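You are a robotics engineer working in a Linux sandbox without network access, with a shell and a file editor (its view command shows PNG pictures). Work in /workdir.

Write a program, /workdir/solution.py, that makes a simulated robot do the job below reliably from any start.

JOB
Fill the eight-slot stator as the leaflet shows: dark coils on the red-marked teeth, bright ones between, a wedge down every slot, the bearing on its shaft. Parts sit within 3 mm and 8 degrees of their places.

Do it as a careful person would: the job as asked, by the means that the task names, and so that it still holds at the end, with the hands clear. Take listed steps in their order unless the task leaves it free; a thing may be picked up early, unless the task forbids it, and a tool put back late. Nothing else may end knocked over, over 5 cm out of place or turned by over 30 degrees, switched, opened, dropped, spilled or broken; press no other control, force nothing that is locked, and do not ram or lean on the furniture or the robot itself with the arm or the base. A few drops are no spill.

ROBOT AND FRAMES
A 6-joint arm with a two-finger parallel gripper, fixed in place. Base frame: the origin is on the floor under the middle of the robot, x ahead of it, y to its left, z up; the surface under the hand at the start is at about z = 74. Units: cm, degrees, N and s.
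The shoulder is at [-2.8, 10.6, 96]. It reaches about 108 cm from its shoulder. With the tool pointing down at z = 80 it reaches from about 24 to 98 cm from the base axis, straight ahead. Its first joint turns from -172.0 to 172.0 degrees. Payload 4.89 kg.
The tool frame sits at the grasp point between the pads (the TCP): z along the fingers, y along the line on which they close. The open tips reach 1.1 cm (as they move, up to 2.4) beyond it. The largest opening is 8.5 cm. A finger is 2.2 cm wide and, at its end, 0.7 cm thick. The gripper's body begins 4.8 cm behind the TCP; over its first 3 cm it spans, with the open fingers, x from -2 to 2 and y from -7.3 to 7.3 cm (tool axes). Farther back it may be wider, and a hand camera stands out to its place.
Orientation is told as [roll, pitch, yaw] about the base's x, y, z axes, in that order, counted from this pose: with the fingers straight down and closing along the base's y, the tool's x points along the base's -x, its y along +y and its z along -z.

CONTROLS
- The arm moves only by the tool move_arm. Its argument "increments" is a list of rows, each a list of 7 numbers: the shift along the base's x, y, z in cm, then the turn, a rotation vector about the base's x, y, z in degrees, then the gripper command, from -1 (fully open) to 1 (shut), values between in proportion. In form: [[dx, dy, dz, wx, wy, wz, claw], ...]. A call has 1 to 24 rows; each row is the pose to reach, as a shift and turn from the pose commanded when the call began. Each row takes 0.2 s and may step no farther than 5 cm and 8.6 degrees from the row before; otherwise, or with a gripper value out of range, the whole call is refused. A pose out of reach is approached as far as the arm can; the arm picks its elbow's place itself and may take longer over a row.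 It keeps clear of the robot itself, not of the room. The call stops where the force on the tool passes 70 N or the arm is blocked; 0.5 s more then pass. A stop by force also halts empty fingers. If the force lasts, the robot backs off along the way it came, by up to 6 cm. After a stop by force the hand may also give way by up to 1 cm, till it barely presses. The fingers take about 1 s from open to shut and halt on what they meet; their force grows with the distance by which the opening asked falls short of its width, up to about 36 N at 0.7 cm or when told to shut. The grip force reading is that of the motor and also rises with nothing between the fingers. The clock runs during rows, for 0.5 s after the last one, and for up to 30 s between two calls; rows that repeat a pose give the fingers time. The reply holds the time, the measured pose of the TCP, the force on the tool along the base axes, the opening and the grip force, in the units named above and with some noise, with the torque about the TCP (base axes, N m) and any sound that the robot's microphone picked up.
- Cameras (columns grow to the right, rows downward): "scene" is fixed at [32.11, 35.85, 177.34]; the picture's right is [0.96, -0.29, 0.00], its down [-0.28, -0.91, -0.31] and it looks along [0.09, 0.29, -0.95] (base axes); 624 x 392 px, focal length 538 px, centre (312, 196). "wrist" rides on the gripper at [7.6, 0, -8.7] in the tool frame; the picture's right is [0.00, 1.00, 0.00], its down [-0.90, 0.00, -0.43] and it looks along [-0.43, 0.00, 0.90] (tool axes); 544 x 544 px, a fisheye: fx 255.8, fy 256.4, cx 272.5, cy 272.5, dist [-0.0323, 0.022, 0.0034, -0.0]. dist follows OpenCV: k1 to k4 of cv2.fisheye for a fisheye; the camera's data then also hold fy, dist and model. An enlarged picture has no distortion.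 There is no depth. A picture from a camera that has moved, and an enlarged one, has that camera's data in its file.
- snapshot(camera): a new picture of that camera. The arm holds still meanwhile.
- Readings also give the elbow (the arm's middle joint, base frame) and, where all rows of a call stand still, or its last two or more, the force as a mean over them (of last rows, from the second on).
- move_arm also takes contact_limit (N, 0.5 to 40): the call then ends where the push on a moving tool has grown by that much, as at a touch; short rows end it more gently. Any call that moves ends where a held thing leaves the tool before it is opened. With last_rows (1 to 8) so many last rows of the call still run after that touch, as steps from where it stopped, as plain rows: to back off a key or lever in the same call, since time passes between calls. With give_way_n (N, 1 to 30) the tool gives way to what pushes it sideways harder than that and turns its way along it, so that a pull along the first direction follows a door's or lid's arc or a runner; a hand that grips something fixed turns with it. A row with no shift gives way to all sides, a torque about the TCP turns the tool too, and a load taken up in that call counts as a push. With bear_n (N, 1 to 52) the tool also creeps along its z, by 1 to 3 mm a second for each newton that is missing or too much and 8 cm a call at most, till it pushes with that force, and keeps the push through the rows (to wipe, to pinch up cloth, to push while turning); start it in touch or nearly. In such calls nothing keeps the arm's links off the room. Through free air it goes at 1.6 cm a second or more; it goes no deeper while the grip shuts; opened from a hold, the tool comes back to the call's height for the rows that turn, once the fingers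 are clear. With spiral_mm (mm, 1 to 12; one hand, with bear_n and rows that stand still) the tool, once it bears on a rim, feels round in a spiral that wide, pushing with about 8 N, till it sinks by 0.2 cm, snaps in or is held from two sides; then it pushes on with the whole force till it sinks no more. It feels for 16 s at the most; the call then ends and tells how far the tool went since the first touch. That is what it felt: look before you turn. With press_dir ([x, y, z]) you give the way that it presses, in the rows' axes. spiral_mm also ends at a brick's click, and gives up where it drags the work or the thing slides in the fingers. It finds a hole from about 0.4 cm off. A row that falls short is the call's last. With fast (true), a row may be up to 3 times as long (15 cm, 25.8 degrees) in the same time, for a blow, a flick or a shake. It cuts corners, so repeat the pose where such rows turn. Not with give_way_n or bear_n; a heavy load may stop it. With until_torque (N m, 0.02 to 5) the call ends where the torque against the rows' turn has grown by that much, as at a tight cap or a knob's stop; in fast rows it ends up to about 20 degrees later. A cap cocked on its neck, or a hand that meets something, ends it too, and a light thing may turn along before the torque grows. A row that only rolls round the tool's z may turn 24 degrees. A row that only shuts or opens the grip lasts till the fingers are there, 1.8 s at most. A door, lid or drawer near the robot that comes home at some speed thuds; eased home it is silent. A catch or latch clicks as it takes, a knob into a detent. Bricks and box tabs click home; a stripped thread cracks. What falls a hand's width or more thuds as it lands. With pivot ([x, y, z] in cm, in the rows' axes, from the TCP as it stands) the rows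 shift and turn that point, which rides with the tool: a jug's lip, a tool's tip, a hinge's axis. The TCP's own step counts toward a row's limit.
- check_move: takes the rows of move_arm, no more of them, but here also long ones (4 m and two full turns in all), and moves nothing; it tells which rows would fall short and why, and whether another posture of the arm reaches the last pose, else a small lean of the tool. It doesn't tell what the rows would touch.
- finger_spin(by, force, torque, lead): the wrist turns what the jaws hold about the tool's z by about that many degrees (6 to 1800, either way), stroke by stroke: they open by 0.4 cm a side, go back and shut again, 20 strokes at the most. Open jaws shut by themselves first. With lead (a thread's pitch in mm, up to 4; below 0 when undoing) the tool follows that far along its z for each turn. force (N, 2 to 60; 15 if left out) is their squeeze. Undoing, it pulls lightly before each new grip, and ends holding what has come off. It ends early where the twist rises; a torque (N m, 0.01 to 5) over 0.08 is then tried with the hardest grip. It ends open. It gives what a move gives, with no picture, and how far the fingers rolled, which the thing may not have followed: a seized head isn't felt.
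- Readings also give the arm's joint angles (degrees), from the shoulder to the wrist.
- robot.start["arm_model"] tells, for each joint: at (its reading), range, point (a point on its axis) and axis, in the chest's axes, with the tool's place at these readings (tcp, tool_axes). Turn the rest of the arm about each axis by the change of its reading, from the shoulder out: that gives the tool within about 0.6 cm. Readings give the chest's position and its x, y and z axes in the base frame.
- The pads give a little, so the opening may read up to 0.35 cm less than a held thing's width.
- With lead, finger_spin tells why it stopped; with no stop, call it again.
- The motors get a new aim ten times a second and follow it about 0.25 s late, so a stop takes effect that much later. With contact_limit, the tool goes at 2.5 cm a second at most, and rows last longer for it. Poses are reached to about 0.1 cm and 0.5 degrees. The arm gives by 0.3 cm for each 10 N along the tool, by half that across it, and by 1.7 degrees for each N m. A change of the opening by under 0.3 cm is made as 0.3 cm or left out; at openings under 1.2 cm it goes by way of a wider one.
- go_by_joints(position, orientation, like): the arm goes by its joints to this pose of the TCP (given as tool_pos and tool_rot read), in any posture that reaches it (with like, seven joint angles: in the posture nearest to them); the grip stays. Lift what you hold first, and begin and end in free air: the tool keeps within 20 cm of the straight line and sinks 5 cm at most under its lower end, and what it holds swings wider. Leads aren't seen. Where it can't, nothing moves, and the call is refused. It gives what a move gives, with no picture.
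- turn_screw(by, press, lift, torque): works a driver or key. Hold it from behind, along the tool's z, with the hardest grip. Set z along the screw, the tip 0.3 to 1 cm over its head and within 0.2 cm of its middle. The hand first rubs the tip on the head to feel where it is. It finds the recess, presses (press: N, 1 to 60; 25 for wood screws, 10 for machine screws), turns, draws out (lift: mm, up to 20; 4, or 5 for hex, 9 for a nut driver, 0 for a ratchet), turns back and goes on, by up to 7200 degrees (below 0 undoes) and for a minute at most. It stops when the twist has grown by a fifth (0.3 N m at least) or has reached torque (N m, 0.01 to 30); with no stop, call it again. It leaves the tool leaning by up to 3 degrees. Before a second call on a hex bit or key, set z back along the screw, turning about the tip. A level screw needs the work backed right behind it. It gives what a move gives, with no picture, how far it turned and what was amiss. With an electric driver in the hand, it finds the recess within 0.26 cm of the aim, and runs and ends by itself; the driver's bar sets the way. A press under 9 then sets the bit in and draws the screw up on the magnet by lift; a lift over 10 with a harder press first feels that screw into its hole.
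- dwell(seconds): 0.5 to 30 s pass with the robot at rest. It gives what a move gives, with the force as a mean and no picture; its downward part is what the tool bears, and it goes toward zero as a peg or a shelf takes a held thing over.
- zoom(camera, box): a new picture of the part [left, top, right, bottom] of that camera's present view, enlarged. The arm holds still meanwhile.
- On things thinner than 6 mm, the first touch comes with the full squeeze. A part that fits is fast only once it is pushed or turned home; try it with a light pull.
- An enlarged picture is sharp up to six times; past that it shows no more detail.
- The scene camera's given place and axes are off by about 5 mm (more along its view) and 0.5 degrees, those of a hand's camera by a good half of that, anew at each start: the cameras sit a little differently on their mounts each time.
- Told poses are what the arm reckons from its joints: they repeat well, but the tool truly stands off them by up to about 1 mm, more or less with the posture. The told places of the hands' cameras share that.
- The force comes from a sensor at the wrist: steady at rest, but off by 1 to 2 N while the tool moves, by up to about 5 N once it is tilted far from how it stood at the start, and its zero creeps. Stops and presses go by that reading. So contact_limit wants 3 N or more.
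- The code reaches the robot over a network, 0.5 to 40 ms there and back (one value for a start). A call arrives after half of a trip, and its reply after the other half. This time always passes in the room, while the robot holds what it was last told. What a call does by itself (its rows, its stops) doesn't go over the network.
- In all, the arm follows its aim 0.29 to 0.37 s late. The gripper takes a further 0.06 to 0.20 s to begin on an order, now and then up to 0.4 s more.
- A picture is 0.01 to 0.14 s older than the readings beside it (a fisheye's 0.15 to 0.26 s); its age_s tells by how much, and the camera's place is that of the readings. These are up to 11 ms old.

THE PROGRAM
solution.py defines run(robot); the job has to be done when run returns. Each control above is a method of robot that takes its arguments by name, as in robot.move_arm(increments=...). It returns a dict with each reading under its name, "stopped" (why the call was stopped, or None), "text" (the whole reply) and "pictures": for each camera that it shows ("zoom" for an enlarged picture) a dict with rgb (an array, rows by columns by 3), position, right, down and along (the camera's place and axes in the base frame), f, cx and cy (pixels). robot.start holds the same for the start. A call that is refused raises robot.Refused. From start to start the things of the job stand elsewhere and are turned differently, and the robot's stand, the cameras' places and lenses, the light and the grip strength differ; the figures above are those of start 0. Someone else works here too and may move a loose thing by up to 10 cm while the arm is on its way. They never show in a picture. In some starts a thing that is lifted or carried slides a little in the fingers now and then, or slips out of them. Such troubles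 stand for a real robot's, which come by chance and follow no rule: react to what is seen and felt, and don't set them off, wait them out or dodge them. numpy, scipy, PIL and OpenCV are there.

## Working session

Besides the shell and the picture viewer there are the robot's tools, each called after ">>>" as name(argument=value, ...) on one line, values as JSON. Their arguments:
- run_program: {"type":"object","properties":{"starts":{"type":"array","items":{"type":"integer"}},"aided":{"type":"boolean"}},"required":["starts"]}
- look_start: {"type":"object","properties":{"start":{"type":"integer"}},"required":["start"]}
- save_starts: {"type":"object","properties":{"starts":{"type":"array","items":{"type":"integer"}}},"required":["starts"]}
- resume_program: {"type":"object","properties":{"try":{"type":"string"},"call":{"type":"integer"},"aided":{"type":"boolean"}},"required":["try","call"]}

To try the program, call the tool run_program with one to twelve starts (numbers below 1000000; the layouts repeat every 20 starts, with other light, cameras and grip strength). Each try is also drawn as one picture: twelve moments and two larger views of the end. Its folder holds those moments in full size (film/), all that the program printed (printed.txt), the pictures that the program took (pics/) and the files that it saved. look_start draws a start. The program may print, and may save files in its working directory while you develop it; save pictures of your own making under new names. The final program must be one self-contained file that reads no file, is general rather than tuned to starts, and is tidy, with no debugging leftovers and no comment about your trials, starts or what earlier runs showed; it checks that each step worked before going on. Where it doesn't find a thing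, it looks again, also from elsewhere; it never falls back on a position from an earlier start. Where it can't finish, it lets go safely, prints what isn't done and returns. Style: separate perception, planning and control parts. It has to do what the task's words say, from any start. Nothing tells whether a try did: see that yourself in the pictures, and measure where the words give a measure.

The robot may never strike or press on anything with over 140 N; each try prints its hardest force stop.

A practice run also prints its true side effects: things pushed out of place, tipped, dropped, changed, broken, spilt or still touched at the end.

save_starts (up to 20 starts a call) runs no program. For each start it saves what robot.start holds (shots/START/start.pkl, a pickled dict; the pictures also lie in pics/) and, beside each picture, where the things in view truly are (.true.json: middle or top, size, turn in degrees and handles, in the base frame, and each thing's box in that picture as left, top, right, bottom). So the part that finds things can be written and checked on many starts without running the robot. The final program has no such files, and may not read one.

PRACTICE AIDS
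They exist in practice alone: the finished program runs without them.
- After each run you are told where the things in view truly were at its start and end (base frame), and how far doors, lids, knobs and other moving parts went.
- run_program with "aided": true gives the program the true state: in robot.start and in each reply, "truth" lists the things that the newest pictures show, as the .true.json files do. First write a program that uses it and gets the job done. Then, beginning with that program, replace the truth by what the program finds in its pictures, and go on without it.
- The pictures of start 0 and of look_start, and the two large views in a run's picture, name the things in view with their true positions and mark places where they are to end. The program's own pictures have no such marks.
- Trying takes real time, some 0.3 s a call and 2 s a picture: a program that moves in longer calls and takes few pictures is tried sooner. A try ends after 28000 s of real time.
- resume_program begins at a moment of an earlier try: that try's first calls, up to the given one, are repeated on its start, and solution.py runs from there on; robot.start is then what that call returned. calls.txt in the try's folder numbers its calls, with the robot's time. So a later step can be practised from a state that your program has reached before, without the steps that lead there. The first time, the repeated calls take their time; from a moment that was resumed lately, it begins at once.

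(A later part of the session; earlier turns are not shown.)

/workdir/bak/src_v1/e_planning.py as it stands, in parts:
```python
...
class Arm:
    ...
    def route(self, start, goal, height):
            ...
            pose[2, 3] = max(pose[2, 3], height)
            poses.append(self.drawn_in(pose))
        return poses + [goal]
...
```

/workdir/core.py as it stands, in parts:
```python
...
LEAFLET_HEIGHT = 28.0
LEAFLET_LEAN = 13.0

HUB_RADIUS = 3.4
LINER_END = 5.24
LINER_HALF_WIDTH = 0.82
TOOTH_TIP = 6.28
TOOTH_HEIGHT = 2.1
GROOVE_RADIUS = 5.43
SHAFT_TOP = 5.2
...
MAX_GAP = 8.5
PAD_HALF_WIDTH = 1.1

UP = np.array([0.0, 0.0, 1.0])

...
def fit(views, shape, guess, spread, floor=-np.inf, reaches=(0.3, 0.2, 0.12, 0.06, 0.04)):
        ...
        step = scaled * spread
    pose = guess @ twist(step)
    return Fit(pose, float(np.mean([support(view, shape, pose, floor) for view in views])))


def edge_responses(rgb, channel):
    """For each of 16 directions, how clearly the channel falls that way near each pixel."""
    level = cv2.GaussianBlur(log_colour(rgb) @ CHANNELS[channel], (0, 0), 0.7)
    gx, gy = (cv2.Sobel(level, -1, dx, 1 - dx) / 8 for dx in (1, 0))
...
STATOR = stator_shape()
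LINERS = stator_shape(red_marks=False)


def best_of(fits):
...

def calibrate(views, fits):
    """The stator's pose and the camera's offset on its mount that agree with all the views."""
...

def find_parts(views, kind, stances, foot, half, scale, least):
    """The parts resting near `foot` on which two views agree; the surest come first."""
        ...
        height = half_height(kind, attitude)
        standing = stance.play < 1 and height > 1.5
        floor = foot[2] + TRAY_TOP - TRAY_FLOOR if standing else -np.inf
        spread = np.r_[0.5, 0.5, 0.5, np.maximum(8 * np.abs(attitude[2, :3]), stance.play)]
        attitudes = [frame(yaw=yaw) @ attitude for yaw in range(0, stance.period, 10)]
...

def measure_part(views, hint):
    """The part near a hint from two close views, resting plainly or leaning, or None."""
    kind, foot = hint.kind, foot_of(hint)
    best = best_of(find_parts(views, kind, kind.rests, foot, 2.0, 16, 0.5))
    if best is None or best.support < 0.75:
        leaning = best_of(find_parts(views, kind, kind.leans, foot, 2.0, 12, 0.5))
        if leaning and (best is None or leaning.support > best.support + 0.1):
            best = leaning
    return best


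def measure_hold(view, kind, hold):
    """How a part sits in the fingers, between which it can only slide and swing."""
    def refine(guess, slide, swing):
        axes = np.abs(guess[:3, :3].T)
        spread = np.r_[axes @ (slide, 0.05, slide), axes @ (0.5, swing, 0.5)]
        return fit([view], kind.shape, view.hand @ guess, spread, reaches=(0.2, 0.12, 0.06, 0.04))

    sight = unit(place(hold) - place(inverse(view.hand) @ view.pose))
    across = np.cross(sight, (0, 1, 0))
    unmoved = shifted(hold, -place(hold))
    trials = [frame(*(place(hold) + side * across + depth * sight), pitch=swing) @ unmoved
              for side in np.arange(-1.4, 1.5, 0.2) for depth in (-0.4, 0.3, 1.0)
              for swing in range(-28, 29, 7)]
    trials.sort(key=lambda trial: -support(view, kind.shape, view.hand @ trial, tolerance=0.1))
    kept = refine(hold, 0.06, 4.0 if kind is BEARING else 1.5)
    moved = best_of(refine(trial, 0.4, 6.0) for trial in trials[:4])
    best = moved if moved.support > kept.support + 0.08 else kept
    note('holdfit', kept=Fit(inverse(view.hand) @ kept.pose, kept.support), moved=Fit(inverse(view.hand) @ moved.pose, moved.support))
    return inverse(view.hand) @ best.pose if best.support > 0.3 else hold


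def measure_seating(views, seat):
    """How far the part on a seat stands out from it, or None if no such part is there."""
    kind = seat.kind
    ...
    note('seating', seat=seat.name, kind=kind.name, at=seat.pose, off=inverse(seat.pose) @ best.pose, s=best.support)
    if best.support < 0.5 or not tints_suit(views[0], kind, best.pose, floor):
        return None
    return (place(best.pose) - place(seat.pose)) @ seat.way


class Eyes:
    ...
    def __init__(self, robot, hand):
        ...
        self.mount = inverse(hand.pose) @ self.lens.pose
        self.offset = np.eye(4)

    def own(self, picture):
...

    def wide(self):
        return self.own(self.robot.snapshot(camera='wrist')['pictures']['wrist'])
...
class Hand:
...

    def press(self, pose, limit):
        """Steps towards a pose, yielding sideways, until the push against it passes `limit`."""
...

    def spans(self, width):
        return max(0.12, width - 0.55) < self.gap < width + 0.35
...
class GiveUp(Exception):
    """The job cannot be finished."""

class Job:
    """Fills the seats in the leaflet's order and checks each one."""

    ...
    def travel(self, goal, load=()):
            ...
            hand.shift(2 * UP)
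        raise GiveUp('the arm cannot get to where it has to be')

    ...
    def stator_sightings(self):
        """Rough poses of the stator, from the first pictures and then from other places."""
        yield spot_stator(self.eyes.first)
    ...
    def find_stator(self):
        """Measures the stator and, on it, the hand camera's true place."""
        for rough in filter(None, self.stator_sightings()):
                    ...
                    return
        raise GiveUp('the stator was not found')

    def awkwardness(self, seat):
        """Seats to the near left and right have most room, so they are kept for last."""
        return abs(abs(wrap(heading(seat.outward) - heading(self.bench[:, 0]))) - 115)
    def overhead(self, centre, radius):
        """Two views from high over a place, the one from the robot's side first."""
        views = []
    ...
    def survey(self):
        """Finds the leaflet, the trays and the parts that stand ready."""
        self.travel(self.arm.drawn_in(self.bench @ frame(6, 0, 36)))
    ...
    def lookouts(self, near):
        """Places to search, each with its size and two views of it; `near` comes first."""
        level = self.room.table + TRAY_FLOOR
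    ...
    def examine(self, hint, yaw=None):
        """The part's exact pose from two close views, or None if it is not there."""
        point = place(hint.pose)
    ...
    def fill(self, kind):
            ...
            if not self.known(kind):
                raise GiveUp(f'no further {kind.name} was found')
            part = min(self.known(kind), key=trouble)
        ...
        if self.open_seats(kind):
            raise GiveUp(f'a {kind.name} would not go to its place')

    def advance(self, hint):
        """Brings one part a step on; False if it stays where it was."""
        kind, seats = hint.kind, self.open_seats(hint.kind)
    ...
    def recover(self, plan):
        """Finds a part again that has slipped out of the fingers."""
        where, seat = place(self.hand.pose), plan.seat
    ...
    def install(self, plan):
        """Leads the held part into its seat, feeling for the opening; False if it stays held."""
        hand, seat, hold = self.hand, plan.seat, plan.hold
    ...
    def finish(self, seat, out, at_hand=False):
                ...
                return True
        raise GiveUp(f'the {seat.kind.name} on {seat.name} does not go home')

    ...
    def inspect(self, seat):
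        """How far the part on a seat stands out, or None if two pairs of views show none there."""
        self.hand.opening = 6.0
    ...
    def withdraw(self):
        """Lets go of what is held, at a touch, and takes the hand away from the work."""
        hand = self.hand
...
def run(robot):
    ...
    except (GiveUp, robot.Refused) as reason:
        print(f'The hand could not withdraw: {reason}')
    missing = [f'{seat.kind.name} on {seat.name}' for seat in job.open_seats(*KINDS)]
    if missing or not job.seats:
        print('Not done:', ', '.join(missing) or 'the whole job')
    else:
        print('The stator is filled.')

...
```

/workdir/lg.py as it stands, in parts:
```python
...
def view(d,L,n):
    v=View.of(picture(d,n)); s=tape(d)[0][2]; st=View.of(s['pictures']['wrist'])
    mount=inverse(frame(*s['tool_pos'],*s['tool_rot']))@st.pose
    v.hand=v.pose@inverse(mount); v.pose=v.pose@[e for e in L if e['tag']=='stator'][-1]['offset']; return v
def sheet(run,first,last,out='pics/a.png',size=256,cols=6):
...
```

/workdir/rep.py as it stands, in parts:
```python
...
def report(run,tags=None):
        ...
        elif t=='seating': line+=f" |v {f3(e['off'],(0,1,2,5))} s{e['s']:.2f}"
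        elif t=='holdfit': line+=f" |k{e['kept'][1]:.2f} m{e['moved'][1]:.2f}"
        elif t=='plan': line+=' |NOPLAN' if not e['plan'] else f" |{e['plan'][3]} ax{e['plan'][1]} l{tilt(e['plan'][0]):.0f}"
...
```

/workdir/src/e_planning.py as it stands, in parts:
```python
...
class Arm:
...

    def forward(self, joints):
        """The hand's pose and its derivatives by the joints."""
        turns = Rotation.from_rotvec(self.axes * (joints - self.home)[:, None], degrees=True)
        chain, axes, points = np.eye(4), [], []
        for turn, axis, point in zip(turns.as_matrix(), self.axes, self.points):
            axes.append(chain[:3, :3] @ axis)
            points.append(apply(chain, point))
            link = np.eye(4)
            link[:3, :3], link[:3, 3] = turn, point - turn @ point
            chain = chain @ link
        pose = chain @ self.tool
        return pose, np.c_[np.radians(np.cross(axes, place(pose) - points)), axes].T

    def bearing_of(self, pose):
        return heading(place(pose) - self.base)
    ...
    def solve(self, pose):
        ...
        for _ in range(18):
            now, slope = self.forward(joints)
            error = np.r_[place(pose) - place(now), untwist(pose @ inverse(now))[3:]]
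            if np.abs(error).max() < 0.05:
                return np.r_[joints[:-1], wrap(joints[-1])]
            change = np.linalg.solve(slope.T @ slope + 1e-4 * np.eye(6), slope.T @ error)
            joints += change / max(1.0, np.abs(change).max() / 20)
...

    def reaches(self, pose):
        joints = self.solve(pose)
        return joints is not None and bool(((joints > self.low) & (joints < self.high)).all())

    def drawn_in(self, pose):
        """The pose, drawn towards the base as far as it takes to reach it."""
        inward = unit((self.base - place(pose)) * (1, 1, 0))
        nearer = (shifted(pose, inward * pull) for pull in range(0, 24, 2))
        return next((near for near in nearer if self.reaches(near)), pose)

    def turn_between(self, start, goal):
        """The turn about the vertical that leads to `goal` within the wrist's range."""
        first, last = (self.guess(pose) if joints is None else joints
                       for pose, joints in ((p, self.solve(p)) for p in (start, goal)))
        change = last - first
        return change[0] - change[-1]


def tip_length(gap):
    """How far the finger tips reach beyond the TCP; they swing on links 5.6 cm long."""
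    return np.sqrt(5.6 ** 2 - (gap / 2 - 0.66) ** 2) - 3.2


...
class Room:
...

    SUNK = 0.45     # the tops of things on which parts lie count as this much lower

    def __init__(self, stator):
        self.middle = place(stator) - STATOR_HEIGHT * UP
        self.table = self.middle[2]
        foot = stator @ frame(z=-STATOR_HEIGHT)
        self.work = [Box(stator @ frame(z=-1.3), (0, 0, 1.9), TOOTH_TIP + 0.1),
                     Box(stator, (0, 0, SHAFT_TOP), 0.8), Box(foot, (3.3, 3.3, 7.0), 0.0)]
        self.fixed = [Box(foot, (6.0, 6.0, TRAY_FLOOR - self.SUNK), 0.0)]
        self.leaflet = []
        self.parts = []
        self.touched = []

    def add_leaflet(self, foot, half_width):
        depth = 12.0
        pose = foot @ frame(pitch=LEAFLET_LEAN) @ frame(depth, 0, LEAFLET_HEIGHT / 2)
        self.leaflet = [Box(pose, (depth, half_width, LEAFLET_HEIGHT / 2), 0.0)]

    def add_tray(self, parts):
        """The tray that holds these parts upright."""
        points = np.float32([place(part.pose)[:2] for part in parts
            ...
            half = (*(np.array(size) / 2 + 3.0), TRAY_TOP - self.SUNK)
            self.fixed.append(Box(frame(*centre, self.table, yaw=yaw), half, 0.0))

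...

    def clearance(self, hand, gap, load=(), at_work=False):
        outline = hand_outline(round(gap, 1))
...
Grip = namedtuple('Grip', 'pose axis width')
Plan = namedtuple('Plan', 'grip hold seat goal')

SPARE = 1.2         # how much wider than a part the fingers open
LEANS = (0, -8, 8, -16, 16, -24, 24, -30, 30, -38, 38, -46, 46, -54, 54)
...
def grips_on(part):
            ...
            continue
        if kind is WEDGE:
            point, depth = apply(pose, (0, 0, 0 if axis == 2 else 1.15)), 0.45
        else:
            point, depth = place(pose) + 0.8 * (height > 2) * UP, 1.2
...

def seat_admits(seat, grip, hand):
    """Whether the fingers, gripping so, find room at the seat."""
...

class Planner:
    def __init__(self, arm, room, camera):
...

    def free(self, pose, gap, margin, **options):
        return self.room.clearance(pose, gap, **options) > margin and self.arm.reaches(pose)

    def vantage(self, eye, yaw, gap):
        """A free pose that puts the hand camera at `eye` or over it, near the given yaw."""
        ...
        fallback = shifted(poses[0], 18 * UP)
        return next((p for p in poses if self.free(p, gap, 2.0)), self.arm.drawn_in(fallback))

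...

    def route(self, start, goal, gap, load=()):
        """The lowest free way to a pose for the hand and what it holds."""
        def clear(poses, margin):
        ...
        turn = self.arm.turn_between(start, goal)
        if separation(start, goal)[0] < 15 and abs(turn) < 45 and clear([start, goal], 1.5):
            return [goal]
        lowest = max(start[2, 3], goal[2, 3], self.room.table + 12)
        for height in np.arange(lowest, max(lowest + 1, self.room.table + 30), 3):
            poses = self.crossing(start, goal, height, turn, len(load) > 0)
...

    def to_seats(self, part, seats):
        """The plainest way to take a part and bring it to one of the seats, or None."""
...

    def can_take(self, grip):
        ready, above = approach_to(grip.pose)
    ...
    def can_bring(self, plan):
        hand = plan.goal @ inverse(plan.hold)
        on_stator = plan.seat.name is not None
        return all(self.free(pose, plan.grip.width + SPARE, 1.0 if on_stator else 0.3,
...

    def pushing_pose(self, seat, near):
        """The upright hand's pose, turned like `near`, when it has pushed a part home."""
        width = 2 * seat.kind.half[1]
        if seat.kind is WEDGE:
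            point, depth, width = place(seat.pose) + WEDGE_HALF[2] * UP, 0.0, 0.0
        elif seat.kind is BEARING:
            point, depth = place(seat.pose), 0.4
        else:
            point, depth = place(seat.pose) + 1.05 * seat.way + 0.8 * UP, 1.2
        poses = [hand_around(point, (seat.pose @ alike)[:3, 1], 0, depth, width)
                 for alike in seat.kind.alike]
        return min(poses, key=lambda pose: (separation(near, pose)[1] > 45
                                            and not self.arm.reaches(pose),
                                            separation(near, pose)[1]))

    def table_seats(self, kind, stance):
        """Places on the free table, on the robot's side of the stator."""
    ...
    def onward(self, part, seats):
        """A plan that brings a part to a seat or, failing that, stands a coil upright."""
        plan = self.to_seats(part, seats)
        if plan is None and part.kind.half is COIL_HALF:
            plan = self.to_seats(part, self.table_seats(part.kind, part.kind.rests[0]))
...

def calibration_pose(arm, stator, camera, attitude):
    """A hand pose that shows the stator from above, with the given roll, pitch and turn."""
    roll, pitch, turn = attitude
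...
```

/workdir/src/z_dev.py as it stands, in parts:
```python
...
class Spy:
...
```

```bash
cd /workdir; cp -r src bak/src_v2; python3 - <<'E'
def sub(p,a,b,count=1):
    s=open(p).read(); assert a in s,(p,a); open(p,'w').write(s.replace(a,b) if count==0 else s.replace(a,b,count))
def cut(p,a,b,new):
    s=open(p).read(); i=s.index(a); j=s.index(b,i) if b else len(s); open(p,'w').write(s[:i]+new+s[j:])
A,C,D,E_,F,G=[f'src/{n}.py' for n in ('a_head','c_vision','d_finding','e_planning','f_control','g_job')]
sub(A,"""LEAFLET_LEAN = 13.0
""","""LEAFLET_LEAN = 13.0

# The bench stands in a corner. Seen from the robot, the walls are this far from the stator.
BACK_WALL = 38.0
RIGHT_WALL = 55.0
WINDOW_SILL = 5.0           # juts out from the right wall, on the robot's side
KIT_HALF_WIDTH = 40.0       # beyond that, clutter may lie on the bench
""")
sub(A,"PAD_HALF_WIDTH = 1.1\n","PAD_HALF_WIDTH = 1.1\nLINK_RADIUS = 7.5\n")
# ---- vision
sub(C,"""    pose = guess @ twist(step)
    return Fit(pose, float(np.mean([support(view, shape, pose, floor) for view in views])))
""","""    pose = guess @ twist(step)
    if len(views) == 1:
        return Fit(pose, support(views[0], shape, pose, floor))
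    # The arm stands up to a millimetre off its told pose, so each view gets that much slack.
    slack = (0.04, 0.04, 0.04, 0.2, 0.2, 0.2)
    return Fit(pose, np.mean([fit([v], shape, pose, slack, floor, (0.1, 0.05))[1] for v in views]))
""")
# ---- finding
sub(D,"LINERS = stator_shape(red_marks=False)\n","LINERS = stator_shape(red_marks=False)\nRED_MARKS = stator_shape(liners=False)\n")
sub(D,"def calibrate(views, fits):",'''def refit_stator(view, last, within):
    """The stator's pose from its red marks, at most `within` cm from the last one, or None."""
    attitudes = [frame(yaw=heading(last[:, 0]) + turn) for turn in range(-42, 45, 3)]
    rough = best_of(spot(view, RED_MARKS, attitudes, place(last), within, 8, least=0.3))
    found = rough and fit([view], RED_MARKS, rough.pose, (0.5, 0.5, 1e-3, 1e-3, 1e-3, 3.0))
    note('refit', off=found and inverse(last) @ found.pose, s=found and found.support)
    return found.pose if found and found.support > 0.35 else None


def calibrate(views, fits):''')
sub(D,"""        standing = stance.play < 1 and height > 1.5
        floor = foot[2] + TRAY_TOP - TRAY_FLOOR if standing else -np.inf
""","""        floor = pocket_top(foot, height)
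""")
sub(D,"def find_parts(views",'''def pocket_top(foot, height):
    """Up to where a part of that half height may be hidden in a tray."""
    return foot[2] + TRAY_TOP - TRAY_FLOOR if height > 1.5 else -np.inf


def find_parts(views''')
cut(D,"def measure_part","def measure_hold",'''def measure_part(views, hint):
    """The part near a hint from two close views, resting plainly, askew or leaning, or None."""
    def better(best, other, margin):
        return other if other and (best is None or other.support > best.support + margin) else best

    kind, foot = hint.kind, foot_of(hint)
    best = best_of(find_parts(views, kind, kind.rests, foot, 2.0, 16, 0.4))
    if best:
        floor = pocket_top(foot_of(best), half_height(kind, best.pose))
        askew = fit(views, kind.shape, best.pose, (0.4, 0.4, 0.4, 6.0, 6.0, 6.0), floor)
        best = better(best, Part(kind, *askew), 0.06)
    if best is None or best.support < 0.75:
        best = better(best, best_of(find_parts(views, kind, kind.leans, foot, 2.0, 12, 0.5)), 0.08)
    return best


''')
cut(D,"def measure_hold","def measure_seating",'''def measure_hold(view, kind, hold):
    """How a part sits in the fingers, and whether it has slid or swung between them."""
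    def refine(guess, slide, swing):
        axes = np.abs(guess[:3, :3].T)
        spread = np.r_[axes @ (slide, 0.05, slide), axes @ (0.5, swing, 0.5)]
        return fit([view], kind.shape, view.hand @ guess, spread, reaches=(0.2, 0.12, 0.06, 0.04))

    sight = unit(place(hold) - place(inverse(view.hand) @ view.pose))
    across = np.cross(sight, (0, 1, 0))
    unmoved = shifted(hold, -place(hold))
    trials = [frame(*(place(hold) + side * across + depth * sight), pitch=swing) @ unmoved
              for side in np.arange(-1.4, 1.5, 0.2) for depth in (-0.4, 0.3, 1.0)
              for swing in range(-28, 29, 7)]
    trials.sort(key=lambda trial: -support(view, kind.shape, view.hand @ trial, tolerance=0.1))
    kept = refine(hold, 0.06, 4.0 if kind is BEARING else 1.5)
    moved = best_of(refine(trial, 0.4, 6.0) for trial in trials[:4])
    slid = moved.support > max(kept.support + 0.12, 0.4)
    best = moved if slid else kept
    note('holdfit', kept=Fit(inverse(view.hand) @ kept.pose, kept.support), moved=Fit(inverse(view.hand) @ moved.pose, moved.support))
    return (inverse(view.hand) @ best.pose if best.support > 0.3 else hold), slid


''')
sub(D,'''    return (place(best.pose) - place(seat.pose)) @ seat.way
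''','''    corners = mirrored([kind.half * (1, 0.8, 1)]) if kind.half is COIL_HALF else [0 * UP]
    return (apply(best.pose, corners) @ seat.way).max() - (apply(seat.pose, corners) @ seat.way).max()
''')
sub(D,"if best.support < 0.5 or not tints_suit(views[0]","if best.support < 0.45 or not tints_suit(views[0]")
cut(D,"        self.offset = np.eye(4)\n","    def wide",'''        self.offset, self.bias = np.eye(4), np.zeros(3)
        self.readings = []

    def own(self, picture):
        view = View.of(picture)
        self.readings.append((self.hand.pose, place(view.pose) - place(self.hand.pose)))
        told = shifted(view.pose, -self.bias)
        view.hand, view.pose = told @ inverse(self.mount), told @ self.offset
        return view

    def align(self):
        """Finds by how much the camera's told places stand off the hand's told poses."""
        terms = np.vstack([np.c_[hand[:3, :3], np.eye(3, 2)] for hand, _ in self.readings])
        told = np.concatenate([camera for _, camera in self.readings])
        solved = np.linalg.lstsq(terms, told, rcond=None)[0]
        self.mount[:3, 3], self.bias[:2] = solved[:3], solved[3:]

''')
# ---- planning
cut(E_,"    def forward","    def bearing_of",'''    def forward(self, joints):
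        """The hand's pose, and the joints' places and axes."""
        turns = Rotation.from_rotvec(self.axes * (joints - self.home)[:, None], degrees=True)
        chain, axes, points = np.eye(4), [], []
        for turn, axis, point in zip(turns.as_matrix(), self.axes, self.points):
            axes.append(chain[:3, :3] @ axis)
            points.append(apply(chain, point))
            link = np.eye(4)
            link[:3, :3], link[:3, 3] = turn, point - turn @ point
            chain = chain @ link
        return chain @ self.tool, np.array(points), np.array(axes)

''')
sub(E_,"""            now, slope = self.forward(joints)
""","""            now, points, axes = self.forward(joints)
""")
sub(E_,"""            change = np.linalg.solve(slope.T""","""            slope = np.c_[np.radians(np.cross(axes, place(now) - points)), axes].T
            change = np.linalg.solve(slope.T""")
cut(E_,"    def reaches","    def turn_between",'''    def links(self, pose):
        """Points along the forearm and the wrist for a pose, or None if it is out of reach."""
        joints = self.solve(pose)
        if joints is None or (joints < self.low).any() or (joints > self.high).any():
            return None
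        _, _, elbow, first, second, _ = self.forward(joints)[1]
        return np.vstack([np.linspace(elbow, first, 5), second])

''')
cut(E_,"    SUNK = 0.45","    def add_leaflet",'''    SUNK = 0.45     # the tops of things on which parts lie count as this much lower

    def __init__(self, stator, bench):
        self.bench, self.table = bench, bench[2, 3]
        self.walls = [Box(bench @ frame(BACK_WALL + 50), (50, 200, 200), 0.0),
                      Box(bench @ frame(0, -RIGHT_WALL - 50), (200, 50, 200), 0.0),
                      Box(bench @ frame(-72, -RIGHT_WALL, 23), (50, WINDOW_SILL, 2), 0.0),
                      Box(bench @ frame(0, KIT_HALF_WIDTH + 50), (50, 50, 6), 0.0)]
        self.leaflet, self.trays, self.parts = [], [], []
        self.touched, self.barred = [], []
        self.set_stator(stator)

    def set_stator(self, stator):
        foot = stator @ frame(z=-STATOR_HEIGHT)
        self.stator, self.middle = stator, place(foot)
        self.work = [Box(stator @ frame(z=-1.3), (0, 0, 1.9), TOOTH_TIP + 0.1),
                     Box(stator, (0, 0, SHAFT_TOP), 0.8), Box(foot, (3.3, 3.3, 7.0), 0.0),
                     Box(foot, (6.0, 6.0, TRAY_FLOOR - self.SUNK), 0.0)]

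''')
sub(E_,"self.fixed.append(Box(frame(*centre","self.trays.append(Box(frame(*centre")
cut(E_,"    def clearance","\n\n# =====",'''    def admits_links(self, points):
        return all(distance_to(box, points) > LINK_RADIUS
                   for box in self.walls + self.leaflet + self.work)

    def is_barred(self, hand):
        """Whether the arm was stopped on its way to a pose much like this one."""
        return any((np.array(separation(hand, pose)) < (6, 20)).all() for pose in self.barred)

    def clearance(self, hand, gap, load=(), at_work=False):
        outline = hand_outline(round(gap, 1))
        points = apply(hand, np.vstack([outline, np.reshape(load, (-1, 3))]))
        boxes = self.walls + self.leaflet + self.trays + self.touched + self.work[3 * at_work:]
        boxes += [Box(part.pose, np.maximum(part.kind.half - 0.15, 0), 0.0) for part in self.parts]
        spare = np.where(outline[:, 2] < 0, self.SUNK, -0.5)
        heights = points[:len(outline), 2] - self.table + spare
        return min(heights.min(), *(distance_to(box, points) for box in boxes))
''')
sub(E_,"Plan = namedtuple('Plan', 'grip hold seat goal')","Plan = namedtuple('Plan', 'grip hold seat alike')")
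sub(E_,"SPARE = 1.2 ","SPARE = 1.0 ")
sub(E_,'''        if kind is WEDGE:
            point, depth = apply(pose, (0, 0, 0 if axis == 2 else 1.15)), 0.45
''','''        if kind is WEDGE and axis == 1:
            upward = unit(UP - closing[2] * closing)
            point, depth = place(pose) + (height - 0.75) / upward[2] * upward, 0.75
        elif kind is WEDGE:
            point, depth = apply(pose, (0, 0, 0 if axis == 2 else 1.15)), 0.45
''')
cut(E_,"def seat_admits","class Planner",'''def hand_at_seat(plan):
    return plan.seat.pose @ plan.alike @ inverse(plan.hold)


def entry_depth(plan):
    """How far short of home the fingers can lead a part, and how far is enough to let go."""
    seat = plan.seat
    if seat.kind is BEARING:
        return -0.5, 3.0
    tips = apply(hand_at_seat(plan), tip_corners(plan.grip.width)) - place(seat.pose)
    if seat.kind is WEDGE:
        return max(1.5 - tips[:, 2].min(), 0.6), 1.8
    return np.clip(0.35 - (tips @ seat.way).min(), 1.3, 1.6), 1.8


def seat_admits(plan):
    """Whether the fingers, gripping so, find room at the seat."""
    seat, grip, hand = plan.seat, plan.grip, hand_at_seat(plan)
    lean, outward = tilt(hand), hand[:3, 2] @ seat.outward
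    if seat.name is None:
        return lean < 48 and abs(hand[2, 1]) < 0.2
    if seat.kind is WEDGE and grip.axis == 0:
        return lean < 62 and outward > -0.1
    return (grip.axis == 1 and lean < (17 if seat.way[2] else 31) and outward > -0.3
            and entry_depth(plan)[0] < 1.62)


def entry_offsets(seat):
    """Where to try a part in turn, as outward, across and up, if it misses its opening."""
    if seat.kind is BEARING:
        return [0 * UP] * 2 + [0.15 * frame(yaw=yaw)[:3, 0] for yaw in range(0, 360, 60)]
    if seat.kind is WEDGE:
        return [(size, 0, 0) for size in (0, 0.08, -0.08, 0.16, -0.16)] + [(0, 0.3, 0), (0, -0.3, 0)]
    return [(0, 0, size) for size in (0, 0.12, -0.12, 0.25, -0.25)] + [(0, 0.12, 0), (0, -0.12, 0)]


''')
cut(E_,"    def free","    def vantage",'''    def reaches(self, pose):
        links = self.arm.links(pose)
        return links is not None and self.room.admits_links(links)

    def free(self, pose, gap, margin, **options):
        return (self.room.clearance(pose, gap, **options) > margin
                and not self.room.is_barred(pose) and self.reaches(pose))

    def drawn_in(self, pose):
        """The pose, drawn towards the base or off the wall as far as it takes to reach it."""
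        ways = unit((self.arm.base - place(pose)) * (1, 1, 0)), self.room.bench[:3, 1]
        nearer = (shifted(pose, way * pull) for pull in range(0, 24, 2) for way in ways)
        return next((near for near in nearer if self.reaches(near)), pose)

    def calibration_pose(self, attitude):
        """A hand pose that shows the stator from above, with the given roll, pitch and turn."""
        roll, pitch, turn = attitude
        stator = self.room.stator
        pose = frame(*place(stator), roll, pitch, self.arm.bearing_of(stator) + turn)
        return self.drawn_in(pose @ frame(*((-1.7, 0, 19.5) - self.camera)))

''')
sub(E_,"self.arm.drawn_in(","self.drawn_in(",0)
sub(E_,'''    def route(self, start, goal, gap, load=()):
        """The lowest free way to a pose for the hand and what it holds."""''','''    def route(self, start, goal, gap, load=(), rise=0.0):
        """The lowest free way to a pose for the hand and what it holds, or one `rise` higher."""''')
sub(E_,"""        if separation(start, goal)[0] < 15 and abs(turn) < 45 and clear([start, goal], 1.5):
            return [goal]
        lowest = max(start[2, 3], goal[2, 3], self.room.table + 12)
""","""        short = separation(start, goal)[0] < 15 and abs(turn) < 45 and not rise
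        if short and clear([start, goal], 1.5):
            return [goal]
        lowest = max(start[2, 3], goal[2, 3], self.room.table + 12) + rise
""")
cut(E_,"    def to_seats","    def can_take",'''    def options(self, grip, hold, seats):
        """The ways to bring a part, held so, to one of the seats, each with its cost."""
        wrist = self.arm.guess(grip.pose)[-1]
        facing = abs(wrap(heading(grip.pose[:, 0]) - self.arm.bearing_of(grip.pose)))
        for rank, seat in enumerate(seats):
            for plan in filter(seat_admits, (Plan(grip, hold, seat, a) for a in seat.kind.alike)):
                hand = hand_at_seat(plan)
                yield (10 * (tilt(grip.pose) + tilt(hand)) + facing + 60 * rank
                       + 0.5 * abs(self.arm.guess(hand)[-1] - wrist) + 400 * (grip.axis != 1)
                       + 500 * (hand[:3, 2] @ seat.outward < -0.05)), plan

    def to_seats(self, part, seats):
        """The plainest way to take a part and bring it to one of the seats, or None."""
        options = [option for grip in grips_on(part)
                   for option in self.options(grip, inverse(grip.pose) @ part.pose, seats)]
        takes = {}
        for _, plan in sorted(options, key=lambda option: option[0]):
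            if id(plan.grip) not in takes:
                takes[id(plan.grip)] = self.can_take(plan.grip)
            if takes[id(plan.grip)] and self.can_bring(plan):
                return plan
        return None

    def to_table(self, plan):
        """A way to put the held part down on the table, upright if that can be done."""
        kind = plan.seat.kind
        for stance in kind.rests:
            options = self.options(plan.grip, plan.hold, self.table_seats(kind, stance))
            for _, found in sorted(options, key=lambda option: option[0]):
                if self.can_bring(found):
                    return found
        return None

''')
sub(E_,"        hand = plan.goal @ inverse(plan.hold)\n","        hand = hand_at_seat(plan)\n")
cut(E_,"    def pushing_pose","    def table_seats",'''    def pushing_pose(self, seat, near):
        """The upright hand's pose, turned like `near`, when it has pushed a part home."""
        if seat.kind is BEARING:
            to_tips, width = -0.4 * UP, 2 * BEARING_HALF[1]
        elif seat.kind is WEDGE:
            to_tips, width = WEDGE_HALF[2] * UP, 0.0
        else:
            to_tips = (COIL_HALF[0] + PAD_HALF_WIDTH) * seat.way + (TOOTH_HEIGHT / 2 + 0.3) * UP
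            width = 0.0
        poses = [hand_around(place(seat.pose) + to_tips, (seat.pose @ alike)[:3, 1], 0, 0, width)
                 for alike in seat.kind.alike]
        return min(poses, key=lambda pose: (not self.reaches(pose), separation(near, pose)[1]))

''')
sub(E_,'''        """A plan that brings a part to a seat or, failing that, stands a coil upright."""''','''        """A plan that brings a part to a seat or, failing that, stands it on the table."""''')
sub(E_,"if plan is None and part.kind.half is COIL_HALF:","if plan is None and part.kind is not BEARING:")
cut(E_,"\n\ndef calibration_pose(arm",None,"")
# ---- control
cut(F,"    def press","    def spans",'''    def press(self, pose, limit, step=0.22):
        """Steps towards a pose, yielding sideways; True if it met a push of `limit` newtons."""
        way = unit(place(pose) - place(self.aim))
        unloaded, aside = self.force, np.zeros(3)
        for stop in between(self.aim, pose, step, self.TURN):
            self.move(shifted(stop, aside))
            push = self.force - unloaded
            against = -push @ way
            side = push + against * way
            if against > limit or np.linalg.norm(side) > 12.0:
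                note('press', against=against, aside=np.linalg.norm(aside), left=(place(pose) - place(self.pose)) @ way)
                return True
            if np.linalg.norm(side) > 2.0:
                aside += unit(side) * min(0.1, np.linalg.norm(side) / self.SIDE_STIFFNESS)
        note('press', against=against, aside=np.linalg.norm(aside), left=(place(pose) - place(self.pose)) @ way)
        return False

''')
E
cat > src/g_job.py <<'E'


# ======================================================================================
# The job
# ======================================================================================

class GiveUp(Exception):
    """The job cannot be finished."""


class Blocked(GiveUp):
    """The arm does not get to a pose."""


class Job:
    """Fills the seats in the leaflet's order and checks each one."""

    CALIBRATION = [(0, 0, 0), (0, 0, 100), (22, 0, 0), (0, -25, 0), (-22, 0, 0), (0, 0, -100)]
    HOME_TOLERANCE = 0.2

    def __init__(self, robot):
        self.hand = Hand(robot)
        self.eyes = Eyes(robot, self.hand)
        self.arm = Arm(robot.start)
        self.room = self.planner = None
        self.seats, self.filled = {}, set()
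        self.refuted = []

    def do(self):
        self.find_stator()
        self.survey()
        for kinds in (DARK_COIL, BRIGHT_COIL), (WEDGE, BEARING):
            for kind in kinds:
                self.fill(kind)
            self.review(kinds)

    def open_seats(self, kind):
        return [seat for seat in self.seats.values()
                if seat.kind is kind and seat.name not in self.filled]

    def known(self, kind):
        return [part for part in self.room.parts if part.kind is kind]

    def travel(self, goal, load=()):
        """Goes to a pose; if something is in the way, backs off and tries once higher up."""
        hand = self.hand
        for rise in (0, 8):
            start, gap = hand.aim, max(hand.gap, hand.opening)
            arrived = hand.move(*self.planner.route(start, goal, gap, load, rise), rest=2)
            distance, angle = separation(hand.pose, goal)
            if arrived and distance < 0.4 and angle < 1.5:
                return
            note('astray', distance=distance, angle=angle, goal=goal)
            hand.aim = hand.pose
            hand.move(shifted(between(hand.pose, start, 3.0, 10.0)[0], 2 * UP), step=1.0)
        self.room.barred.append(goal)
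        raise Blocked('the arm cannot get to where it has to be')

    def look_from(self, eyes, point, radius, yaw=None, load=()):
        """Close views of a point with the hand camera at each of the places `eyes`."""
        yaw = heading(self.room.bench[:, 0]) if yaw is None else yaw
        views = []
        for eye in eyes:
            self.travel(self.planner.vantage(eye, yaw, self.hand.opening), load)
            views.append(self.eyes.close(point, radius))
        return views

    # ---------------------------------------------------------------- the stator

    def set_scene(self, stator):
        outward = self.arm.bearing_of(stator)
        bench = frame(*(place(stator) - STATOR_HEIGHT * UP),
                      yaw=outward + (heading(stator[:, 0]) - outward + 45) % 90 - 45)
        self.room = Room(stator, bench)
        self.planner = Planner(self.arm, self.room, place(self.eyes.mount))

    def set_seats(self):
        def roominess(seat):
            """Seats to the near left and right have most room, so they are kept for last."""
            return -abs(abs(wrap(heading(seat.outward) - heading(self.room.bench[:, 0]))) - 115)

        self.seats = {seat.name: seat for seat in sorted(seats_of(self.room.stator), key=roominess)}

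    def stator_sightings(self):
        """Rough poses of the stator, from the first pictures and then from other places."""
        yield spot_stator(self.eyes.first)
        for swing in (45, 70, 25):
            goal = frame(*self.arm.base[:2], TABLE_Z + 42, yaw=swing) @ frame(45)
            self.hand.move(frame(*place(self.hand.aim)[:2], goal[2, 3],
                                 yaw=heading(self.hand.aim[:, 0])), goal, rest=2)
            yield spot_stator([self.eyes.wide(), self.eyes.scene()])

    def find_stator(self):
        """Measures the stator and, on it, the hand camera's true place."""
        for rough in filter(None, self.stator_sightings()):
            near, views, fits = rough.pose, [], []
            for attitude in self.CALIBRATION:
                self.set_scene(near)
                self.travel(self.planner.calibration_pose(attitude))
                view = self.eyes.close(place(near), 7.5 if fits else 9.5)
                found = fit_stator(view, place(near))
                if found:
                    views.append(view)
                    fits.append(found)
                    near = fits[0].pose
                elif not fits:
                    break
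            if len(fits) >= 5:
                stator, offset, error = calibrate(views, fits)
                if error < 1.0:
                    self.eyes.offset = offset
                    self.eyes.align()
                    self.set_scene(shifted(stator, -self.eyes.bias))
                    self.set_seats()
                    note('stator', pose=self.room.stator, offset=offset, bias=self.eyes.bias, mount=self.eyes.mount, error=error, s=[f.support for f in fits])
                    return
        raise GiveUp('the stator was not found')

    def stator_stays(self):
        """Whether the marks that show past the hand are where they were."""
        stator = self.room.stator
        seen = support(self.eyes.close(place(stator), 7.5), STATOR, stator, tolerance=0.1)
        note('stays', seen=seen)
        return seen > 0.1

    def track_stator(self, load=()):
        """Measures the stator again from above, in case it has been pushed."""
        stator = self.room.stator
        for radius, within in ((7.5, 1.5), (19, 12), (7.5, 1.5)):
            view, = self.look_from([place(stator) + 21 * UP], place(stator), radius, load=load)
            found = refit_stator(view, stator, within)
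            stator = stator if found is None else found
            if found is not None and within < 2:
                distance, angle = separation(self.room.stator, stator)
                if distance > 0.1 or angle > 1.0:
                    self.room.set_stator(stator)
                    self.set_seats()
                return view
        raise GiveUp('the stator is no longer seen')

    # ---------------------------------------------------------------- finding parts

    def overhead(self, centre, radius):
        """Two views from high over a place, the one from the robot's side first."""
        views = []
        for ahead in (-4, 10):
            pose = frame(*centre[:2], self.room.table + 30, yaw=heading(self.room.bench[:, 0]))
            pose = pose @ frame(ahead)
            while self.room.clearance(pose, MAX_GAP) < 2.5 and pose[2, 3] < self.room.table + 42:
                pose = shifted(pose, UP)
            self.travel(self.planner.drawn_in(pose))
            views.append(self.eyes.close(centre, radius))
        return views

    def survey(self):
        """Finds the leaflet, the trays and the parts that stand ready."""
        room = self.room
        self.hand.opening = MAX_GAP
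        self.travel(self.planner.drawn_in(room.bench @ frame(6, 0, 36)))
        leaflet = find_leaflet(self.eyes.wide(), place(room.bench))
        if leaflet:
            room.add_leaflet(*leaflet)
        parts = []
        for side in (-26, 0, 26):
            centre = apply(room.bench, (2, side, TRAY_FLOOR))
            views = self.overhead(centre, 17)
            for kind in filter(self.open_seats, KINDS):
                parts += find_parts(views, kind, kind.rests[:1], centre, 24, 10, 0.7)
        room.parts = [part for part in room.parts if abs(part.pose[2, 2]) < 0.95]
        parts = distinct(p for p in parts if self.is_new(p) and apart(p, self.refuted, 1.0))
        note('survey', leaflet=leaflet, parts=[(p.kind.name, p.pose, p.support) for p in parts])
        for kind in KINDS:
            room.parts += [part for part in parts if part.kind is kind][:self.lacking(kind)]
        room.trays = []
        room.add_tray(self.known(DARK_COIL) + self.known(BRIGHT_COIL))
        room.add_tray(self.known(WEDGE))

    def lacking(self, kind):
        return max(0, len(self.open_seats(kind)) - len(self.known(kind)))

    def is_new(self, part):
        seated = [self.seats[name] for name in self.filled]
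        return (self.room.may_hold(part) and apart(part, self.room.parts, 1.5)
                and apart(part, seated, 1.2))

    def lookouts(self, near):
        """Places to search, each with its size and two views of it; `near` comes first."""
        room = self.room
        if near is not None:
            centre = np.r_[near[:2], room.table + TRAY_FLOOR]
            yield centre, 13, self.overhead(centre, 13)
        for ahead, side in ((2, 0), (2, -26), (2, 26), (-18, -15), (-18, 15)):
            centre = apply(room.bench, (ahead, side, TRAY_FLOOR))
            yield centre, 17, self.overhead(centre, 17)
        for turn in (180, 90, -90, 0):
            outward = frame(*room.middle, yaw=heading(room.bench[:, 0]) + turn)
            centre = apply(outward, (5, 0, TRAY_FLOOR))
            eyes = [apply(outward, (16, side, 24)) for side in (-5, 5)]
            yield centre, 7, self.look_from(eyes, centre, 9)

    def search(self, kind, near=None):
        """Looks, however they lie, for the parts of a kind that are still lacking."""
        if not self.lacking(kind):
            return
        tried = []
        self.hand.opening = MAX_GAP
        for centre, radius, views in self.lookouts(near):
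            hints = find_parts(views, kind, kind.rests, centre, 1.3 * radius, 10, 0.4)
            if level_distance(centre, self.room.middle) < radius:
                top = place(self.room.stator) + 0.6 * UP
                hints += find_parts(views, kind, kind.rests, top, 8, 10, 0.4)
            hints = [hint for hint in distinct(hints) if self.is_new(hint) and apart(hint, tried)]
            note('search', hints=[(h.pose, h.support) for h in hints])
            for hint in hints[:3]:
                tried.append(hint)
                self.room.parts += filter(None, [self.examine(hint)])
                if not self.lacking(kind):
                    return

    def examine(self, hint, yaw=None):
        """The part's exact pose from two close views, or None if it is not there."""
        point = place(hint.pose)
        yaw = heading(self.room.bench[:, 0]) if yaw is None else yaw
        over = frame(*point, yaw=yaw)
        if level_distance(point, self.room.middle) < 11 and point[2] < self.room.table + 7:
            over = frame(*point, yaw=heading(self.room.middle - point))
        aside = min((apply(over, (-6, side, 19)) for side in (-7, 7)),
                    key=lambda eye: level_distance(eye, self.arm.base))
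        views = self.look_from([aside, apply(over, (-7.6, 0, 16.5))], point, 4.5, yaw)
        part = measure_part(views[::-1], hint)
        note('examine', kind=hint.kind.name, was=hint.pose, found=[(part.pose, part.support)] if part else [])
        return part if part and part.support > 0.6 and self.is_new(part) else None

    # ---------------------------------------------------------------- one kind of part

    def fill(self, kind):
        def urgency(part):
            """Parts astray come first, unless they had to be put off; then the nearest."""
            on_stator = foot_of(part)[2] > self.room.table + 6
            return (sum(not apart(part, [other]) for other in put_off), not on_stator,
                    abs(part.pose[2, 2]) > 0.95, level_distance(place(part.pose), self.arm.base))

        put_off = []
        for _ in range(2 * len(self.open_seats(kind)) + 10):
            if not self.open_seats(kind):
                return
            if not self.known(kind):
                self.search(kind)
            if not self.known(kind):
                raise GiveUp(f'no further {kind.name} was found')
            part = min(self.known(kind), key=urgency)
            self.room.parts = [other for other in self.room.parts if other is not part]
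            if not self.advance(part):
                put_off.append(part)
        if self.open_seats(kind):
            raise GiveUp(f'a {kind.name} would not go to its place')

    def advance(self, hint):
        """Brings one part a step on; False if it stays where it was."""
        kind, seats = hint.kind, self.open_seats(hint.kind)
        plan = self.planner.to_seats(hint, seats)
        self.hand.opening = plan.grip.width + SPARE if plan else 5.0
        part = self.examine(hint, heading(plan.grip.pose[:, 1]) - 90 if plan else None)
        if part is None:
            note('gone')
            self.refuted.append(hint)
            self.survey()
            self.search(kind, place(hint.pose))
            return True
        plan = self.planner.next_move(part, seats)
        note('plan', part=part.pose, plan=plan and (plan.grip.pose, plan.grip.axis, plan.hold, plan.seat.name, hand_at_seat(plan)))
        try:
            if plan is None or not self.pick(part, plan):
                self.room.parts.append(part)
                return False
            self.room.touched = []
            self.deliver(plan, part)
        except Slipped:
            note('lost')
            self.recover(kind, plan.seat.name)
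        return True

    def deliver(self, plan, part):
        """Brings the held part to its seat or, failing that, puts it down."""
        try:
            if plan.seat.name is None:
                return self.put_down(plan)
            if self.install(plan):
                return None
        except Blocked:
            if self.hand.held_width is None:
                raise
        back = plan._replace(seat=table_seat(part.kind, part.pose), alike=np.eye(4))
        return self.put_down(self.planner.to_table(plan) or back)

    def recover(self, kind, seat_name):
        """Finds a part again that has slipped out of the fingers."""
        where, seat = place(self.hand.pose), self.seats.get(seat_name)
        self.hand.shift(4 * UP, step=1.5)
        if seat and level_distance(where, place(seat.pose)) < 4.5:
            out = self.inspect(seat)
            if out is not None and self.finish(seat, out):
                return
        self.search(kind, where)

    # ---------------------------------------------------------------- handling

    def pick(self, part, plan):
        hand, grasp, width = self.hand, plan.grip.pose, plan.grip.width
        ready, above = approach_to(grasp)
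        hand.opening = gap = width + SPARE
        try:
            self.travel(ready)
        except Blocked:
            return False
        left = hand.feel(above, 0.5) + 1.5
        if left < 1.6 and half_height(part.kind, part.pose) < 0.3:
            # A flat wedge is gripped with the tips level with what it lies on.
            left = hand.feel(shifted(grasp, -0.6 * UP), 0.08) - 0.6
            hand.shift((tip_length(width) - tip_length(gap)) * grasp[2, 2] * UP)
        elif left < 1.6:
            left = hand.feel(grasp, 0.25)
        if left > 0.35:
            self.room.add_touch(hand.pose, gap)
        elif not hand.grip(width):
            hand.open(gap)
        note('grip', ok=hand.held_width is not None, left=left)
        if hand.aim[2, 3] < above[2, 3]:
            hand.move(above, step=hand.SLOW)
        hand.move(ready, step=2.0)
        return hand.held_width is not None

    def carry(self, plan):
        """Brings the part up to its seat; gives the plan for how it is held, and if it slid."""
        kind = plan.seat.kind
        self.travel(shifted(hand_at_seat(plan), plan.seat.wait), load_of(plan))
        view = self.eyes.close(place(self.hand.pose @ plan.hold), 3.7)
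        hold, slid = measure_hold(view, kind, plan.hold)
        note('held', kind=kind.name, hold=plan.hold, found=hold, slid=slid)
        # Of a wedge held by its faces the camera sees only the edge: too little to tell a slide.
        if slid and kind is WEDGE and plan.grip.axis == 1:
            return plan, True
        return plan._replace(hold=hold), False

    def put_down(self, plan):
        hand, width, seat = self.hand, plan.grip.width, plan.seat
        pose = hand_at_seat(self.carry(plan)[0])
        hand.move(shifted(pose, 2.0 * UP), step=1.0)
        left = hand.feel(shifted(pose, -0.6 * UP), 0.1)
        note('down', left=left)
        hand.open(width + SPARE)
        if seat.kind is WEDGE and plan.grip.axis == 1:
            # Shutting once more squares the wedge up, so that it stays standing.
            hand.grip(width)
            hand.open(width + SPARE)
        hand.move(*approach_to(hand.aim)[::-1], step=1.0)
        self.room.parts.append(Part(seat.kind, seat.pose, 1.0))

    def install(self, plan):
        """Leads the held part into its seat, feeling for the opening; False if it stays held."""
        hand = self.hand
        for attempt, offset in enumerate(entry_offsets(plan.seat)):
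            plan, unsure = self.carry(plan)
            if attempt == 1 or not self.stator_stays():
                self.track_stator(load_of(plan))
                plan = plan._replace(seat=self.seats[plan.seat.name])
                if not self.planner.can_bring(plan):
                    return False
                plan, unsure = self.carry(plan)
            if unsure:
                return False
            seat, (depth, enough) = plan.seat, entry_depth(plan)
            home = shifted(hand_at_seat(plan), apply(frame(yaw=heading(seat.outward)), offset))
            hand.move(shifted(home, (seat.mouth + 0.8) * seat.way), step=1.2)
            hand.move(shifted(home, (seat.mouth + 0.2) * seat.way))
            hand.press(shifted(home, depth * seat.way), 6.0)
            out = (place(hand.pose) - place(home)) @ seat.way
            note('enter', out=out, ok=bool(out < enough))
            if out < enough:
                self.release(plan, out)
                return True
            hand.move(shifted(hand.aim, (seat.mouth + 0.8 - out) * seat.way), step=hand.SLOW)
        return False

    def release(self, plan, out):
        """Lets go of a part that has entered its seat, and sees it home."""
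        hand, seat = self.hand, plan.seat
        hand.open(plan.grip.width + (SPARE if seat.way[2] else 0.6))
        hand.shift(3.2 * UP, step=1.0)
        if not self.finish(seat, out):
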